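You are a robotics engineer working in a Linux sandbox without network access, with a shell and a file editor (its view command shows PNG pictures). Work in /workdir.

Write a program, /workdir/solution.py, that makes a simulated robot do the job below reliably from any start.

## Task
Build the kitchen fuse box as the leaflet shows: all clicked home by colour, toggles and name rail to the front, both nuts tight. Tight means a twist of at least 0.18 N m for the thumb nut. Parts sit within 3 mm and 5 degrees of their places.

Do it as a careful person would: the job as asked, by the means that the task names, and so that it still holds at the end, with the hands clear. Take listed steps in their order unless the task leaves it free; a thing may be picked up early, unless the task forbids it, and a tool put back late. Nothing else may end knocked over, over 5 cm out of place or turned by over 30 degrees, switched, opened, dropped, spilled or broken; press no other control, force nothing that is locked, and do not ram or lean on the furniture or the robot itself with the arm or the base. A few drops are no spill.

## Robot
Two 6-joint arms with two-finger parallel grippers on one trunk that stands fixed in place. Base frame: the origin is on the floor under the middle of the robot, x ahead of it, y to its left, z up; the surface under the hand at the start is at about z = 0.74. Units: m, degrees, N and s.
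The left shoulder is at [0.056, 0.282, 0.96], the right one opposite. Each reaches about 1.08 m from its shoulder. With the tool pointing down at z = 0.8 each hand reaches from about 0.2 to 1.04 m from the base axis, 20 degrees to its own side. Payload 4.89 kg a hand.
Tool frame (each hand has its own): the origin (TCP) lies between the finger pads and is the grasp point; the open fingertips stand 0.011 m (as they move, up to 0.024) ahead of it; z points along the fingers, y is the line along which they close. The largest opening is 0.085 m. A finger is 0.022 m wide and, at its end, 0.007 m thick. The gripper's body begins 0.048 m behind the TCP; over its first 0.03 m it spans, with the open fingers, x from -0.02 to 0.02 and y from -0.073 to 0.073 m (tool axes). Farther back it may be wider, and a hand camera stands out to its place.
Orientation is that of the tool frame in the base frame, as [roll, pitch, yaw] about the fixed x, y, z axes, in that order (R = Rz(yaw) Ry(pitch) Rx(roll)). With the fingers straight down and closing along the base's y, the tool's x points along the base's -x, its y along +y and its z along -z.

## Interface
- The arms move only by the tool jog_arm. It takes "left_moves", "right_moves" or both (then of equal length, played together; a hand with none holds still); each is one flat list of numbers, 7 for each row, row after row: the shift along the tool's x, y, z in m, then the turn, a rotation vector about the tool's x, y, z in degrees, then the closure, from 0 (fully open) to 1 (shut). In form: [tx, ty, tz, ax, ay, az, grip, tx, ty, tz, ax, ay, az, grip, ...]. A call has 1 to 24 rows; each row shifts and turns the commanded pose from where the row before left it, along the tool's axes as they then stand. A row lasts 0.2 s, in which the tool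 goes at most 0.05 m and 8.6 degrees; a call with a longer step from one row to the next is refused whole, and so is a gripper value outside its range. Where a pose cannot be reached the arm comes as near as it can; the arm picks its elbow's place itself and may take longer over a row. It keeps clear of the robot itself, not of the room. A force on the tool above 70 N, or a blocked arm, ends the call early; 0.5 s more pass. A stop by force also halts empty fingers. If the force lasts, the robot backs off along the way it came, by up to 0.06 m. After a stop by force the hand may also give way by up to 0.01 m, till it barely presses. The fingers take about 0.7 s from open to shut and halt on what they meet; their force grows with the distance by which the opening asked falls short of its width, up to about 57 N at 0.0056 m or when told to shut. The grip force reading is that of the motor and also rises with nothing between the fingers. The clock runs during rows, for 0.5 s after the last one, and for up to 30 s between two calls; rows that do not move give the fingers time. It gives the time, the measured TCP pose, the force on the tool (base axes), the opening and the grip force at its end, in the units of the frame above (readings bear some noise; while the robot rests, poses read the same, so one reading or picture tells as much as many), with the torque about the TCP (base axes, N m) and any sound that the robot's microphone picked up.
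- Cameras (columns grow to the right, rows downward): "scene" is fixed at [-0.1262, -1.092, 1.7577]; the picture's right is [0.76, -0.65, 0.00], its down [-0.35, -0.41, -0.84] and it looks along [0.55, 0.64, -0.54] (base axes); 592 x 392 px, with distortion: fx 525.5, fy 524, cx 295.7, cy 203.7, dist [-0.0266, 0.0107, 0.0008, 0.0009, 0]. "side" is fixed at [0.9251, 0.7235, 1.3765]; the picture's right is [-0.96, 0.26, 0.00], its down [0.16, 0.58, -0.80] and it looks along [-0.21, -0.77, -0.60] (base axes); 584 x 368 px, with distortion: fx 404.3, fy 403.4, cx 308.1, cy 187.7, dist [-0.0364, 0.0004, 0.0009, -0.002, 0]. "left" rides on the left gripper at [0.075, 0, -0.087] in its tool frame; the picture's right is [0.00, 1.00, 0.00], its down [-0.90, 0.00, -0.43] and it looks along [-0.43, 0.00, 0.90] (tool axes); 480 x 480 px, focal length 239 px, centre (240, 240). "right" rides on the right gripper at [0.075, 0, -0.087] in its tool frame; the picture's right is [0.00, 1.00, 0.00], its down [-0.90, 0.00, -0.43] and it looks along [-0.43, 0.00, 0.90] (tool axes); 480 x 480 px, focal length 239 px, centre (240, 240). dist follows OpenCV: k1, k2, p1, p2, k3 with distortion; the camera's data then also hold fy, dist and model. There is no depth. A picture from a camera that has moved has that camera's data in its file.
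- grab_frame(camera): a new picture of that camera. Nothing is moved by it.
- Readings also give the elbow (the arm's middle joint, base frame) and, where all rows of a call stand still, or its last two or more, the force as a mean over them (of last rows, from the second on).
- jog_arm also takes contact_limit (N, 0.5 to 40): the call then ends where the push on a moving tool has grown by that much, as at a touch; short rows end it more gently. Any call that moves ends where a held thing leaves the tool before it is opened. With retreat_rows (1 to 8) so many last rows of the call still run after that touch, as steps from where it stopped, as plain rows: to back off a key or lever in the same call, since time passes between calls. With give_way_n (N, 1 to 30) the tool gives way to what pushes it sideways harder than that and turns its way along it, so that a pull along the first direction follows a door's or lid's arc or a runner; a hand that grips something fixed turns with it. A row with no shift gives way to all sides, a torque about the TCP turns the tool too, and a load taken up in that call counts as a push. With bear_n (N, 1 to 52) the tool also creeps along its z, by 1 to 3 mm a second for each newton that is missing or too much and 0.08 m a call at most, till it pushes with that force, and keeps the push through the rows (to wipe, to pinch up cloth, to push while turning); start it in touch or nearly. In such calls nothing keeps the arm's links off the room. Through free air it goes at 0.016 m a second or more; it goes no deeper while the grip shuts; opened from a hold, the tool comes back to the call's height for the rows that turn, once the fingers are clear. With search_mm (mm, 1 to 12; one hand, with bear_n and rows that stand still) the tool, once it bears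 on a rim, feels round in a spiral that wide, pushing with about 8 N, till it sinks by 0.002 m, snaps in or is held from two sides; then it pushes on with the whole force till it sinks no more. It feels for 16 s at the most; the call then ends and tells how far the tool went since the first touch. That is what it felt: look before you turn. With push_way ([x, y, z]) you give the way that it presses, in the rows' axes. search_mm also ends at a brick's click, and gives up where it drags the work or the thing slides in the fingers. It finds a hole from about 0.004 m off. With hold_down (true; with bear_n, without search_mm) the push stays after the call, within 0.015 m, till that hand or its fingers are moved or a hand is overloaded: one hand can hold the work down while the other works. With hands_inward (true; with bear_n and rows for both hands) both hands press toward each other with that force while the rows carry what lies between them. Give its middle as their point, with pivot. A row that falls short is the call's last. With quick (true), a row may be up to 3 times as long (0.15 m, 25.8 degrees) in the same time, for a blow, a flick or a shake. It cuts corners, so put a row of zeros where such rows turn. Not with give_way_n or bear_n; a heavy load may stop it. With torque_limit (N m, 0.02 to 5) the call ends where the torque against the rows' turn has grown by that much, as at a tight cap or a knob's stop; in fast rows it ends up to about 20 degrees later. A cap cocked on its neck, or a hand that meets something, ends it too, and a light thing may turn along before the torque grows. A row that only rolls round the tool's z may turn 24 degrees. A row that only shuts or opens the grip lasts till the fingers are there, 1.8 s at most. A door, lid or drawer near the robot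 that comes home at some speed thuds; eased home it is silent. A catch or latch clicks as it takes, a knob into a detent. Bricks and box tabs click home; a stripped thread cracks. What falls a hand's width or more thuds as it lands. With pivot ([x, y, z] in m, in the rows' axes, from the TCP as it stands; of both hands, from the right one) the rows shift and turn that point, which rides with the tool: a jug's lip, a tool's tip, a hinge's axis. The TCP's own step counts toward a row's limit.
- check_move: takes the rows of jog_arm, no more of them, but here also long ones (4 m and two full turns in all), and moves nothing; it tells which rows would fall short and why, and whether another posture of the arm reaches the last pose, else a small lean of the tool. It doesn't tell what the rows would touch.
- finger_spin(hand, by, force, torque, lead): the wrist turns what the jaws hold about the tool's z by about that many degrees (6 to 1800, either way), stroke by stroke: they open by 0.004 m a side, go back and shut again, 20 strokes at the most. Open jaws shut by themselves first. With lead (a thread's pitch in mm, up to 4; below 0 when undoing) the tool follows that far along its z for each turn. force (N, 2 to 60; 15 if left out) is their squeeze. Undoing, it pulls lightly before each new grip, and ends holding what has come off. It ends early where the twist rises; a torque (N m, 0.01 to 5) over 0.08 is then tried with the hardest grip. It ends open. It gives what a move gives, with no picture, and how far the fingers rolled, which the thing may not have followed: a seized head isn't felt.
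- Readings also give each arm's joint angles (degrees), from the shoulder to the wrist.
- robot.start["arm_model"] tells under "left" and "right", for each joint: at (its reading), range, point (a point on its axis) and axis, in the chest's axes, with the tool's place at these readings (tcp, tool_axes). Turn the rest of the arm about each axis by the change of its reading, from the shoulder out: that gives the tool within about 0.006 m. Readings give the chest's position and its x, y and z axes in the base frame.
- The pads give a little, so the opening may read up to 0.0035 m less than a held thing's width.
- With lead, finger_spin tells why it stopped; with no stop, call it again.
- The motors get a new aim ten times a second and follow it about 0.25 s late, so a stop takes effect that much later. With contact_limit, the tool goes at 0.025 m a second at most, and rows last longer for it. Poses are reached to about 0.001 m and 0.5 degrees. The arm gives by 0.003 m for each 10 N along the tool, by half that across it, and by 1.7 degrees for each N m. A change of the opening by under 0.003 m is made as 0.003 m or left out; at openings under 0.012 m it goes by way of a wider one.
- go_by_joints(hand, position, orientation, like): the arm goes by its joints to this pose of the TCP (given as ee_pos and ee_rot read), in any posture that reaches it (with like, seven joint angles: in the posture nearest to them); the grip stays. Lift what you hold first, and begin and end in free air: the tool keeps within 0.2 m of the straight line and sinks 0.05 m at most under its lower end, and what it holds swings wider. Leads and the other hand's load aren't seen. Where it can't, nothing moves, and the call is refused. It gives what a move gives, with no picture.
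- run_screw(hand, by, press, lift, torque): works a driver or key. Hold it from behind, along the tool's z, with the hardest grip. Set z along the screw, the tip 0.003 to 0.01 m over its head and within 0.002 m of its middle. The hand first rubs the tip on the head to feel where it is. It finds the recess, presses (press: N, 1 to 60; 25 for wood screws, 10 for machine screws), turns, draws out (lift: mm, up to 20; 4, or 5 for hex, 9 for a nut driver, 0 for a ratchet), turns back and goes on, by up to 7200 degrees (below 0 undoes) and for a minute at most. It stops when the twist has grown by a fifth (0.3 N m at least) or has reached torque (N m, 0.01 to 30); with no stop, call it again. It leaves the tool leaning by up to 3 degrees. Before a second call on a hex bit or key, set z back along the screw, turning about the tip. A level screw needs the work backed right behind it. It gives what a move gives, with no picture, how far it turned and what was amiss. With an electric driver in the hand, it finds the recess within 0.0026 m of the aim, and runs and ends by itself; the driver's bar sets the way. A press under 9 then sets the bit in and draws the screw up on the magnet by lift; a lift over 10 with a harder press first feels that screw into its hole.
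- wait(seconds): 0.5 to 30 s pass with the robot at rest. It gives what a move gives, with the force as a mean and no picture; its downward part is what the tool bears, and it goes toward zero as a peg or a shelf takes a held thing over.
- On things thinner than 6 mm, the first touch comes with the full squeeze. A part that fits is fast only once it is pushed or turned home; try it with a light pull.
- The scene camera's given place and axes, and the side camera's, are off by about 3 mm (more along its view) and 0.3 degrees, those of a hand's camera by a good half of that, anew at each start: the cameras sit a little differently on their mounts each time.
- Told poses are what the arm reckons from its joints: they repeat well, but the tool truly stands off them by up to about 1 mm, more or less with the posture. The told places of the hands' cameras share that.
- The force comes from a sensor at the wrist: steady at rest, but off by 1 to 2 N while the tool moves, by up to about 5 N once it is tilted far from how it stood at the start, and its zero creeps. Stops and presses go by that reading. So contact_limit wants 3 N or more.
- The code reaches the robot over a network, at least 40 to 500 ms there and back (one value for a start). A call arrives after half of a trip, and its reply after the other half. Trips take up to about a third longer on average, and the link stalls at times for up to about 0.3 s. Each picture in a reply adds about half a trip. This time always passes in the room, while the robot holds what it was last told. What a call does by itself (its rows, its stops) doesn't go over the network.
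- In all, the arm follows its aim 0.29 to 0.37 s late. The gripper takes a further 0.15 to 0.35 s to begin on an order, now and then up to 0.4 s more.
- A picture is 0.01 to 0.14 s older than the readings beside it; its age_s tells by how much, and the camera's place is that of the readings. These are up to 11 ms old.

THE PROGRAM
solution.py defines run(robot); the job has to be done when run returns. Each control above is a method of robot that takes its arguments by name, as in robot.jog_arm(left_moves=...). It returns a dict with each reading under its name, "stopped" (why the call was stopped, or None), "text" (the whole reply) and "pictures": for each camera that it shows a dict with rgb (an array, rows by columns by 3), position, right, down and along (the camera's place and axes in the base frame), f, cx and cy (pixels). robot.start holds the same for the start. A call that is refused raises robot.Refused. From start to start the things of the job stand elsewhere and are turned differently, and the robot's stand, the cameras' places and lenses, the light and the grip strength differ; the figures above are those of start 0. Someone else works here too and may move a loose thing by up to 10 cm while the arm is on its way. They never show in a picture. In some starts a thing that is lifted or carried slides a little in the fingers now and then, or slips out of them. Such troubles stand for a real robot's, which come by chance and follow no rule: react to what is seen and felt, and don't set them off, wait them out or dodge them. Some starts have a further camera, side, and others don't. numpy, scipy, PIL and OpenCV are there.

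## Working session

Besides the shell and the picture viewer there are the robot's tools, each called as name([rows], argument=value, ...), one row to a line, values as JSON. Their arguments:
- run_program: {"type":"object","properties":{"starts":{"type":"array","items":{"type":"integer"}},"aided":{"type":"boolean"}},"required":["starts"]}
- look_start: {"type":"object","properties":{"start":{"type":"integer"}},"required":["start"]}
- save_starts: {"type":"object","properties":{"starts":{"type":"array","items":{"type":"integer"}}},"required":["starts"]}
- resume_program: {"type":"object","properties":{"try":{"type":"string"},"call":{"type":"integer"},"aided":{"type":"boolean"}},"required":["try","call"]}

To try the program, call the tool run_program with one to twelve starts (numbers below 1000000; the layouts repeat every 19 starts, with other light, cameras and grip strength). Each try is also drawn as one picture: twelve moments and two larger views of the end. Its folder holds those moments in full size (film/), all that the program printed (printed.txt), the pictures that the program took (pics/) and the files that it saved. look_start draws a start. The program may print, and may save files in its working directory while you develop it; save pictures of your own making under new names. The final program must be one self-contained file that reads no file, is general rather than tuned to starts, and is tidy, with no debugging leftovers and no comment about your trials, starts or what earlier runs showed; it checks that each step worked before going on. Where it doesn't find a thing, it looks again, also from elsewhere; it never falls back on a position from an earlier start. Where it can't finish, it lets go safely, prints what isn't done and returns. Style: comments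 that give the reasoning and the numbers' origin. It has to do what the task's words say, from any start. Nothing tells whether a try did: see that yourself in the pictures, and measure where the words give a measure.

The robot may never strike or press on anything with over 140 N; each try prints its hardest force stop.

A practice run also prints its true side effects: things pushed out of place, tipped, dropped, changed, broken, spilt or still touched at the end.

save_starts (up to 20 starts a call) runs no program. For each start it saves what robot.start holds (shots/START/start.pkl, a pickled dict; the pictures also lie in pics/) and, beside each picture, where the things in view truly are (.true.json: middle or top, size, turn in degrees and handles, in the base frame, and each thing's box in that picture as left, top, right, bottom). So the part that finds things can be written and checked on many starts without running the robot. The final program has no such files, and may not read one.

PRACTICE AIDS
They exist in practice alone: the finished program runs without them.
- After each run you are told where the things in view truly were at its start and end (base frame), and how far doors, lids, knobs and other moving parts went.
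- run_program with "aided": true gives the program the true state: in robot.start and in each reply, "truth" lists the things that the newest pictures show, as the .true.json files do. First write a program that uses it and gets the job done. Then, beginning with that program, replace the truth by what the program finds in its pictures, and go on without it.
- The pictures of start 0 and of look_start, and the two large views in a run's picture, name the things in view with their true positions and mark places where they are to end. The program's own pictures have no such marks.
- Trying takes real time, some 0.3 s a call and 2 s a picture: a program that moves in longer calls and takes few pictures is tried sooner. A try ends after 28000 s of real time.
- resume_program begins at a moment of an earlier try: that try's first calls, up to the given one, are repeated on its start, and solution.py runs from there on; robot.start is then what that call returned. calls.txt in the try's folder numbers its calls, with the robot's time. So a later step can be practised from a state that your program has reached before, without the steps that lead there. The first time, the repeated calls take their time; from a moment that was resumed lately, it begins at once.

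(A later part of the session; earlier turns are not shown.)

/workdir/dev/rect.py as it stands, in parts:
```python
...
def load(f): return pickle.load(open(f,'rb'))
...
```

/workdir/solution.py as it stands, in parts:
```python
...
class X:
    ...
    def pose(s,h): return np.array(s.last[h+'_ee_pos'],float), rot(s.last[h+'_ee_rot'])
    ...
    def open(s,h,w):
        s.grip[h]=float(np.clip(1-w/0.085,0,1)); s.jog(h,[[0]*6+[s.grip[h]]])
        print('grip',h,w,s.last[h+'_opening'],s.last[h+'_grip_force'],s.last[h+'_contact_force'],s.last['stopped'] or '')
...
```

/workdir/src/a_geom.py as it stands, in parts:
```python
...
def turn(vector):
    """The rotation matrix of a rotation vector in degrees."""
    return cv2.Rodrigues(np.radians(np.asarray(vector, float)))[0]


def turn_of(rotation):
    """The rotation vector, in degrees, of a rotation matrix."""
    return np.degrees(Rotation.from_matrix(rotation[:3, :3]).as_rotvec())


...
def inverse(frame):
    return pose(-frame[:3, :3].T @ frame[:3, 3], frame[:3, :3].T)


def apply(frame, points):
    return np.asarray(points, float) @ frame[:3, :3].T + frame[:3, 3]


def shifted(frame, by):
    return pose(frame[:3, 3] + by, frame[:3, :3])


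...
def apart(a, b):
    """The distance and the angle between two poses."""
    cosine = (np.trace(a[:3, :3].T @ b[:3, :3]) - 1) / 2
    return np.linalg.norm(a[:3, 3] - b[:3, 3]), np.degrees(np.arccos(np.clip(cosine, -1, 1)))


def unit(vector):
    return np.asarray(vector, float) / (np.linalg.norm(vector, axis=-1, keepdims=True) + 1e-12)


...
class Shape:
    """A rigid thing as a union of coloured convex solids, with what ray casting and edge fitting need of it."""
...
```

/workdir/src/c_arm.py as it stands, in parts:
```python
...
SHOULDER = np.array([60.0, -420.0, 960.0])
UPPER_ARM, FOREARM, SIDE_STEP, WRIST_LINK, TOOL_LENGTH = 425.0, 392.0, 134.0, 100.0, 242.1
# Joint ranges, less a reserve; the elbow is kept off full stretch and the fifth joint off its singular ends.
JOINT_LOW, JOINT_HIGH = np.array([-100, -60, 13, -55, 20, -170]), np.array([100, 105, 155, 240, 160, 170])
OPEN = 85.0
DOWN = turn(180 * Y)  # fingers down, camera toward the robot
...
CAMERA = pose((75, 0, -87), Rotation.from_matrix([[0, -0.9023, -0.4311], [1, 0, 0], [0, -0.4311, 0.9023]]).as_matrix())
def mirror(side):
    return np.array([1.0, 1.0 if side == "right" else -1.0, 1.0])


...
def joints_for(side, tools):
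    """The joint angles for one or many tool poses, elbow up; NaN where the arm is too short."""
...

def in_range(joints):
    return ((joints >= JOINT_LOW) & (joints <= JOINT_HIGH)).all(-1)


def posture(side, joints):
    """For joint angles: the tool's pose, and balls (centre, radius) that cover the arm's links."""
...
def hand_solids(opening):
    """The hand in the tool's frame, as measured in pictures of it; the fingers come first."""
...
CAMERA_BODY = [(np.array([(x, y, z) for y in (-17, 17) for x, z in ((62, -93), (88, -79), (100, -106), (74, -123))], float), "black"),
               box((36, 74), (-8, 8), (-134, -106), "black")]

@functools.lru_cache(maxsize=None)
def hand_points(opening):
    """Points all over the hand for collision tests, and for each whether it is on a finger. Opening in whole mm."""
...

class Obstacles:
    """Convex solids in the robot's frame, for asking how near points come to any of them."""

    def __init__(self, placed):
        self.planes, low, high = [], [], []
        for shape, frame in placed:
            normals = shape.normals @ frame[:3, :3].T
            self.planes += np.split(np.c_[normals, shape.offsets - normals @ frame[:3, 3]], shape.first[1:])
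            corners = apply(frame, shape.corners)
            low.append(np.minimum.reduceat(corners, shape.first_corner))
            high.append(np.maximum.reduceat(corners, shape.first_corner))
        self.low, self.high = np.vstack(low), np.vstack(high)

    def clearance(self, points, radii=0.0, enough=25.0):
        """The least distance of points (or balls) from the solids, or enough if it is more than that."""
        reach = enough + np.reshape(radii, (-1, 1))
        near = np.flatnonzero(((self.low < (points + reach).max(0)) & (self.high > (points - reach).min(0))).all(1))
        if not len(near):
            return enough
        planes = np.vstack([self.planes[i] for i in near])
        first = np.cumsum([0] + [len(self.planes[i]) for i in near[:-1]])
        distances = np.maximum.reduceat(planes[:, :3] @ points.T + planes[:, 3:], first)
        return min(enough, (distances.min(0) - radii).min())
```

```bash
cd /workdir; python3 - <<'E'
s=open('src/c_arm.py').read()
a=s.index('@functools.lru_cache(maxsize=None)\ndef hand_points'); b=s.index('class Obstacles')
s=s[:a]+'''def skin(solids, spacing):
    """Points about that far apart all over the outside of some solids, their corners included."""
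    corners, cloud = np.vstack([corners for corners, _ in solids]), []
    for points, _ in solids:
        for a, b, c in points[ConvexHull(points).simplices]:
            count = int(max(np.linalg.norm([b - a, c - b, a - c], axis=1)) / spacing * 2) + 1
            u, v = np.nonzero(np.add.outer(np.arange(count + 1), np.arange(count + 1)) <= count)
            cloud.append(a + np.outer(u / count, b - a) + np.outer(v / count, c - a))
    cloud = np.vstack([corners] + cloud)
    keep = np.unique(np.round(cloud / spacing), axis=0, return_index=True)[1]
    cloud = np.unique(np.vstack([corners, cloud[keep]]).round(2), axis=0)
    return cloud[Shape(solids, spacing=50).distance(cloud) > -0.1]


@functools.lru_cache(maxsize=None)
def hand_points(opening):
    """Points all over the hand, closest together on the fingers, for collision tests. The opening is in whole mm."""
    solids = hand_solids(opening)
    return np.vstack([skin(solids[:4], 6), skin(solids[4:] + CAMERA_BODY, 17)])


'''+s[b:]
open('src/c_arm.py','w').write(s)
E
cat > src/d_motion.py <<'E'


# ---------------------------------------------------------------------------------------------------- moving

ROW_LENGTH, ROW_TURN = 47.0, 8.3  # a little under what a row allows


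class Trouble(Exception):
    """Something went otherwise than planned; it calls for a new look and another try."""


class Slipped(Trouble):
    """The part has left the fingers."""


def between(a, b, count):
    """That many poses on the straight way from a to b, b included."""
    vector = turn_of(b[:3, :3] @ a[:3, :3].T)
    return [pose(a[:3, 3] + s * (b[:3, 3] - a[:3, 3]), turn(s * vector) @ a[:3, :3]) for s in np.arange(1, count + 1) / count]


def by_joints(side, start, goal, length, angle):
    """Postures on the way on which all joints turn evenly, at most that far apart; goal included, start not."""
    first, last = joints_for(side, start), joints_for(side, goal)
    distance, turning = apart(start, goal)
    count = int(max(distance / length, turning / angle, np.abs(last - first).max() / angle / 1.5)) + 1
    while True:
        postures = [posture(side, first + (last - first) * s) for s in np.arange(count + 1) / count]
        steps = np.array([apart(a[0], b[0]) for a, b in zip(postures, postures[1:])]).max(0) / (length, angle)
        if steps.max() <= 1:
            return postures[1:]
        count = int(count * steps.max()) + 1


def raised(side, tool, points, level):
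    """The tool lifted till all its points are above a level, and drawn in if the arm is too short up there."""
    tool = shifted(tool, max(0, level - apply(tool, points)[:, 2].min()) * Z)
    for _ in range(12):
        if in_range(joints_for(side, tool), 0.5):
            return tool
        tool = shifted(tool, 15 * unit((SHOULDER * mirror(side) - tool[:3, 3]) * (1, 1, 0)))
    return None


def room_at(obstacles, tool, balls, points, enough=25.0):
    """The free room round the hand's points and the arm's links; the links, being less well known, need 10 more."""
    return min(obstacles.clearance(apply(tool, points), enough=enough), obstacles.clearance(balls[:, :3], balls[:, 3] + 10, enough))


def route(side, start, goal, points, obstacles, floor):
    """The lowest way from one pose to another that keeps clear of things, as a list of poses to pass.

    Fast rows cut corners, so 16 mm of room are asked for, except close to an end that has less itself.
    """
    ends = [(end, obstacles.clearance(apply(end, points))) for end in (start, goal)]
    best, best_lack = None, np.inf
    for height in (-100, 70, 125, 190, 290):
        stops = [start] + [raised(side, end, points, floor + height) for end in (start, goal)] + [goal]
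        if any(stop is None for stop in stops):
            continue
        stops = [stop for stop, following in zip(stops, stops[1:]) if max(apart(stop, following)) > 0.01] + [goal]
        lack = 0
        for a, b in zip(stops, stops[1:]):
            for tool, balls in by_joints(side, a, b, 22, 8):
                wanted = min(16, *(room - 1 + 0.12 * apart(end, tool)[0] for end, room in ends))
                lack = max(lack, wanted - room_at(obstacles, tool, balls, points))
                if lack >= best_lack:
                    break
        if lack < best_lack:
            best, best_lack = stops, lack
        if lack <= 0:
            break
    if best_lack > 8:
        raise Trouble("there is no free way for the %s hand" % side)
    return best


class Arm:
    """One arm and its latest readings. Moves start from the measured pose, so that errors do not add up."""

    def __init__(self, robot, side):
        self.robot, self.side = robot, side
        self.closure = 0.0  # as last ordered
        self.mount = CAMERA  # the camera's true place in the tool's frame
        self.load, self.hold = None, None  # the part in the fingers, and its pose in the tool's frame
        self.heard = ""
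        self.read(robot.start)

    def read(self, reply):
        rotation = Rotation.from_euler("xyz", reply[self.side + "_ee_rot"], degrees=True).as_matrix()
        self.tool = pose(np.multiply(reply[self.side + "_ee_pos"], 1000), rotation)
        self.force = np.array(reply.get(self.side + "_mean force", reply[self.side + "_contact_force"]), float)
        self.torque = np.array(reply[self.side + "_moment"], float)
        self.opening = 1000 * reply[self.side + "_opening"]
        self.heard += "".join(line for line in reply["text"].splitlines() if line.startswith("heard"))
        if self.load is not None:
            self.load.frame = self.tool @ self.hold

    def points(self):
        """Points all over the hand and its load, in the tool's frame."""
        points = hand_points(round(self.opening))
        return points if self.load is None else np.vstack([points, apply(self.hold, self.load.kind.bulk.edge_points)])

    def send(self, rows, **options):
        """Plays rows of shift, turn and closure. Returns why they ended early, or None."""
        rows = np.array(rows, float) / (1000, 1000, 1000, 1, 1, 1, 1)
        for i in range(0, len(rows), 24):
            reply = self.robot.jog_arm(**{self.side + "_moves": rows[i:i + 24].ravel().tolist()}, **options)
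            self.read(reply)
            if self.load is not None and self.closure == 1 and self.opening < self.width - 4:
                raise Slipped("the %s has left the fingers" % self.load.kind.name)
            if reply["stopped"] or "out of reach" in reply["text"]:
                return reply["stopped"] or "out of reach"
        return None

    def follow(self, path, **options):
        """Goes through poses that lie a row apart at most."""
        steps = [inverse(a) @ b for a, b in zip([self.tool] + path, path)]
        return self.send([[*step[:3, 3], *turn_of(step), self.closure] for step in steps], **options)

    def line(self, goal, step=ROW_LENGTH, **options):
        distance, angle = apart(self.tool, goal)
        return self.follow(between(self.tool, goal, int(max(distance / step, angle / ROW_TURN)) + 1), **options)

    def rest(self):
        """Stands still for two rows, which gives the force as a mean."""
        self.send([[0, 0, 0, 0, 0, 0, self.closure]] * 2)

    def set_opening(self, opening):
        self.closure = float(np.clip(1 - opening / OPEN, 0, 1))
        self.send([[0, 0, 0, 0, 0, 0, self.closure]])

    def travel(self, goal, obstacles, floor, opening=None):
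        """Goes to a pose through free air; empty fingers take up their new opening on the way."""
        points = self.points() if opening is None else np.vstack([self.points(), hand_points(round(opening))])
        stops = route(self.side, self.tool, goal, points, obstacles, floor)
        path = []
        for a, b in zip(stops, stops[1:]):
            leg = [tool for tool, _ in by_joints(self.side, a, b, ROW_LENGTH, ROW_TURN)]
            path += leg if b is goal else leg + leg[-1:]  # a still row at each corner lets the arm catch up
        if opening is not None:
            self.closure = 1 - opening / OPEN
        stopped = self.follow(path or [goal])
        if stopped:
            raise Trouble("the %s hand was stopped on its way: %s" % (self.side, stopped))


def leaning(leans, headings, rolls):
    """Tool orientations: fingers down, rolled, then leant toward each heading."""
    return np.array([turn(lean * (turn(heading * Z) @ X)) @ turn(roll * Z) @ DOWN
                     for lean in leans for heading in (headings if lean else [0]) for roll in rolls])


VIEWS = leaning((0, 12, 24, 36, 48), range(0, 360, 45), range(0, 360, 30))


def effort(arm, joints):
    """How much the arm has to move to get to these joint angles, in degrees of the slowest joint."""
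    return np.abs(joints - joints_for(arm.side, arm.tool)).max(-1)


def view_of(arm, obstacles, target, distance, way=-Z):
    """A pose, with its cost, in which the camera sees a point just clear of the fingers and about along a way."""
    tools = np.tile(np.eye(4), (len(VIEWS), 1, 1))
    tools[:, :3, :3] = VIEWS
    tools[:, :3, 3] = target - distance * VIEWS[:, :, 2] - VIEWS @ CAMERA[:3, 3]
    joints = joints_for(arm.side, tools)
    costs = 6 * np.degrees(np.arccos(np.clip(VIEWS[:, :, 2] @ way, -1, 1))) + effort(arm, joints)
    costs[~in_range(joints, 2)] = np.inf
    for i in np.argsort(costs)[:60]:
        if costs[i] < np.inf and room_at(obstacles, *posture(arm.side, joints[i]), hand_points(round(OPEN))) > 20:
            return costs[i], tools[i]
    return np.inf, None
E
python3 - <<'E'
s=open('/workdir/src/c_arm.py').read()
s=s.replace('''# Joint ranges, less a reserve; the elbow is kept off full stretch and the fifth joint off its singular ends.
JOINT_LOW, JOINT_HIGH = np.array([-100, -60, 13, -55, 20, -170]), np.array([100, 105, 155, 240, 160, 170])''','''# The joints' ranges, narrowed to keep the arm in front and its fifth joint off the singular ends, and a reserve
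# for corrections. The elbow's is large because near full stretch a millimetre takes several degrees.
JOINT_LOW, JOINT_HIGH = np.array([-100, -60, 4, -60, 15, -174]), np.array([100, 108, 160, 250, 165, 174])
RESERVE = np.array([2, 2, 9, 3, 3, 4])''')
s=s.replace('''def in_range(joints):
    return ((joints >= JOINT_LOW) & (joints <= JOINT_HIGH)).all(-1)''','''def in_range(joints, reserves=1.0):
    return ((joints >= JOINT_LOW + reserves * RESERVE) & (joints <= JOINT_HIGH - reserves * RESERVE)).all(-1)''')
open('/workdir/src/c_arm.py','w').write(s)
E
cat > dev/mock.py <<'E'
"""Kinematic stand-in for the robot: no physics, blank pictures."""
import pickle,json,numpy as np
from scipy.spatial.transform import Rotation as R_
def truth_of(start):
    import glob
    out={}
    for f in glob.glob(f'/workdir/shots/{start}/pics/*.true.json'):
        d=json.load(open(f)); d=d if isinstance(d,list) else d.get('things',d)
        for t in d: out[(t['name'],tuple(np.round(t['centre'],2)))]=t
    return list(out.values())
class Mock:
    class Refused(Exception): pass
    def __init__(s,start):
        s.start=pickle.load(open(f'/workdir/shots/{start}/start.pkl','rb')); s.start['truth']=truth_of(start); s.t=0; s.calls=0
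        s.T={h:(np.array(s.start[h+'_ee_pos']),R_.from_euler('xyz',s.start[h+'_ee_rot'],degrees=True).as_matrix()) for h in('left','right')}
        s.w={'left':.085,'right':.085}
    def reply(s):
        r=dict(stopped=None,text='',t=s.t,truth=s.start['truth'])
        for h,(p,R) in s.T.items():
            r.update({h+'_ee_pos':p.round(4).tolist(),h+'_ee_rot':R_.from_matrix(R).as_euler('xyz',degrees=True).round(1).tolist(),h+'_contact_force':[0,0,0],h+'_moment':[0,0,0],h+'_opening':s.w[h]})
        return r
    def jog_arm(s,**k):
        s.calls+=1
        for h in s.T:
            rows=np.reshape(k.get(h+'_moves',[]),(-1,7)); assert len(rows)<=24
            for r in rows:
                assert np.linalg.norm(r[:3])<=.05 and (np.linalg.norm(r[3:6])<=8.6 or not r[:5].any() and abs(r[5])<=24) and 0<=r[6]<=1,r
                p,R=s.T[h]; s.T[h]=(p+R@r[:3],R@R_.from_rotvec(r[3:6],degrees=True).as_matrix()); s.w[h]=.085*(1-r[6]); s.t+=.2
        s.t+=.8
        return s.reply()
    def grab_frame(s,camera):
        r=s.reply(); r['pictures']={camera:s.start['pictures'][camera]}; s.t+=.4; return r
E
cat > dev/s1.py <<'E'

def run(robot):
    import pickle,time
    arms={s:Arm(robot,s) for s in('left','right')}
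    tr={}
    def note(r):
        for t in r.get('truth') or []: tr[t['name']]=t
    note(robot.start)
    c=np.array(tr['fuse box base']['centre'])*1000; B=pose((c[0],c[1],750.8),turn(-90*Z))
    TALL=Shape([box((-400,400),(-140,200),(0,100),'mat')])
    obs=Obstacles([(WORKPLACE,B),(Shape(LEAFLET),B),(TALL,B)])
    def shot(a,name):
        r=robot.grab_frame(camera=a.side); p=dict(r['pictures'][a.side]); p['truth']=r.get('truth'); p['opening']=a.opening/1000; p['side']=a.side; note(r)
        if not hasattr(robot,'calls'): pickle.dump(p,open(name+'.pkl','wb'))
        print(name,a.side,r['t'],a.tool[:3,3].round(1),a.tool[:3,2].round(2),joints_for(a.side,a.tool).round(0),r.get(a.side+'_joint angles'))
    park=lambda s: pose(np.array((430,-620,1090))*mirror(s),DOWN)
    act=[arms['right']]
    arms['left'].travel(park('left'),obs,750)
    def look(target,dist,name,way=-Z):
        opts=[(cost+(0 if a is act[0] else 90),T,a) for a in arms.values() for cost,T in [view_of(a,obs,target,dist,way)]]
        cost,T,a=min(opts,key=lambda o:o[0])
        if T is None: print('no view',name); return
        if a is not act[0]: act[0].travel(park(act[0].side),obs,750); act[0]=a
        a.travel(T,obs,750); print('  err',np.round(apart(a.tool,T),2)); shot(a,name)
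    look(np.array((690.,0,750)),480,'over')
    look(apply(B,(270,-10,0)),300,'sv0'); look(apply(B,(60,110,0)),300,'sv1'); look(apply(B,(0,-130,0)),300,'sv2')
    obs0=obs
    obs=Obstacles([(WORKPLACE,B),(Shape(LEAFLET),B),(Shape([box((-400,400),(-140,200),(0,85),'mat')]),B)])
    for n in('earth leakage switch','neutral bar','earth bar'):
        if n in tr: look(np.array(tr[n]['centre'])*1000,210,'cl_'+n.split()[0]+n.split()[1][0])
    look(apply(B,(-250,-10,0)),300,'sv3')
E
cat > dev/b.sh <<'E'
#!/bin/bash
# b.sh extra-files... : all of src + extras -> solution.py
cd /workdir; cat src/*.py "$@" > solution.py
E
chmod +x dev/b.sh; dev/b.sh dev/s1.py; python3 - <<'E'
import sys,time; sys.path.insert(0,'/workdir/dev'); from mock import *
exec(open('/workdir/solution.py').read())
t=time.time(); print(len(hand_points(85)),time.time()-t)
for s in range(19):
    t=time.time(); m=Mock(s)
    if s in(0,9): run(m)
    else:
        import io,contextlib
        with contextlib.redirect_stdout(io.StringIO()): run(m)
    print(s,m.t,m.calls,time.time()-t)
E
```

```text
414 0.019516468048095703
  err [0.05 0.  ]
over right 5.200000000000001 [ 727.5  -65.  1143. ] [ 0.  0. -1.] [18. 38. 38. 77. 90. 78.] None
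  err [0.05 0.  ]
sv0 right 8.000000000000004 [ 782.5 -334.9  963.8] [-0. -0. -1.] [ -4.  34.  72. 106.  90.  56.] None
  err [0. 0.]
sv1 right 10.200000000000001 [ 865.  -135.   963.8] [ 0. -0. -1.] [ 10.  56.  33.  89.  90. 100.] None
  err [0.05 0.  ]
sv2 right 12.599999999999998 [662.5 -65.  963.8] [-0. -0. -1.] [ 19.  30.  78. 108.  90.  79.] None
  err [0.05 0.  ]
cl_earthl right 14.799999999999995 [ 683.5 -261.9  892. ] [ 0.  0. -1.] [  2.  27.  94. 121.  90.  62.] None
  err [0.05 0.  ]
cl_neutralb right 17.59999999999999 [880.5 -99.  881. ] [ 0. -0. -1.] [ 13.  63.  31.  94.  90. 133.] None
  err [0.05 0.  ]
cl_earthb right 19.19999999999999 [857.5 -39.9 881. ] [ 0. -0. -1.] [ 17.  64.  29.  93.  90. 137.] None
  err [0.04 0.06]
sv3 right 21.599999999999984 [707.5 142.2 945.6] [-0.    0.21 -0.98] [ 29.  50.  48. 105.  79. 150.] None
0 21.999999999999982 9 0.10855746269226074
1 30.799999999999955 10 0.17693138122558594
2 23.99999999999998 9 0.11498570442199707
3 22.999999999999982 9 0.11727142333984375
4 25.99999999999997 9 0.13303709030151367
5 29.199999999999957 10 0.16740727424621582
6 24.399999999999977 9 0.13305330276489258
7 30.599999999999955 11 0.16647553443908691
8 21.39999999999998 9 0.11131668090820312Traceback (most recent call last):
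  File "<stdin>", line 6, in <module>
  File "<string>", line 585, in run
KeyError: 'fuse box base'
```

```bash
cd /workdir; cat dev/box.json; python3 - <<'E'
s=open('/workdir/dev/s1.py').read()
import json
s=s.replace("""    c=np.array(tr['fuse box base']['centre'])*1000; B=""","""    if 'fuse box base' in tr: c=np.array(tr['fuse box base']['centre'])*1000
    else: c=np.array(tr['fuse box cover']['centre'])*1000-(90,277,0)
    B=""")
open('/workdir/dev/s1.py','w').write(s)
E
dev/b.sh dev/s1.py; python3 - <<'E'
import sys,time; sys.path.insert(0,'/workdir/dev'); from mock import *
exec(open('/workdir/solution.py').read())
for s in range(9,19):
    t=time.time(); m=Mock(s)
    if s in(9,): run(m); print([t['name'] for t in m.start['truth']]); print(m.start['truth'][0])
    else:
        import io,contextlib
        with contextlib.redirect_stdout(io.StringIO()): run(m)
    print(s,m.t,m.calls,time.time()-t)
E
```

```text
{"0": [755, 0], "1": [755, 50], "2": [655, -50], "3": [755, -50], "4": [805, -50], "5": [705, 100], "6": [655, -50], "7": [805, 100], "8": [705, 50], "9": [855, -100], "10": [655, 50], "11": [655, 50], "12": [805, 50], "13": [805, 0], "14": [705, 50], "15": [805, -100], "16": [655, -50], "17": [755, 0], "18": [855, -50]}  err [0.05 0.  ]
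over right 7.000000000000003 [ 652.5   65.  1143. ] [-0. -0. -1.] [ 29.  40.  35.  75.  90. -91.] None
  err [0. 0.]
sv0 right 10.2 [ 845.  -295.   963.8] [ 0.  0. -1.] [ -1.  44.  55.  99.  90. -91.] None
  err [0.08 0.06]
sv1 right 12.399999999999997 [884.  -95.1 951.3] [ 0.21 -0.   -0.98] [  14.   53.   43.  108.   93. -107.] None
  err [0.2 0. ]
sv2 right 14.599999999999994 [687.6 -34.9 963.9] [ 0.  0. -1.] [ 21.  35.  70. 105.  90. -99.] None
  err [0.23 0.  ]
cl_earthl right 16.79999999999999 [ 709.4 -204.   891.8] [ 0.  0. -1.] [   7.   32.   86.  118.   90. -113.] None
  err [0.23 0.  ]
cl_neutralb right 19.399999999999984 [ 924.  -221.7  881.1] [ 0.  0. -1.] [   4.   65.   28.   93.   90. -146.] None
  err [0.12 0.04]
cl_earthb right 24.59999999999997 [1000.   -83.7  894.2] [ 0.53  0.53 -0.67] [  5.  66.  46. 152.  62. -44.] None
  err [0.3  0.06]
sv3 right 28.59999999999996 [737.4 187.7 945.6] [ 0.21  0.   -0.98] [  35.   61.   29.  100.   97. -115.] None
['fuse box cover', 'earth leakage switch', 'hob breaker', 'appliance breaker', 'appliance breaker', 'socket breaker', 'socket breaker', 'light breaker', 'neutral bar', 'earth bar', 'comb busbar', 'thumb nut', 'thumb nut']
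{'name': 'fuse box cover', 'centre': [0.945, 0.177, 0.787], 'size': [0.236, 0.156, 0.073], 'yaw': -90.0, 'tilt': 0, 'foot_top_z': [0.751, 0.824], 'box': [148, 319, 285, 400]}
9 28.999999999999957 9 0.18768525123596191
10 22.19999999999998 9 0.103515625
11 20.999999999999982 9 0.09389638900756836
12 24.99999999999997 9 0.1241309642791748
13 22.59999999999998 9 0.11550045013427734
14 21.79999999999998 9 0.12159538269042969
15 24.199999999999974 9 0.11874818801879883
16 23.999999999999975 9 0.10873007774353027
17 30.999999999999954 10 0.17303133010864258
18 33.799999999999955 11 0.18677830696105957
```

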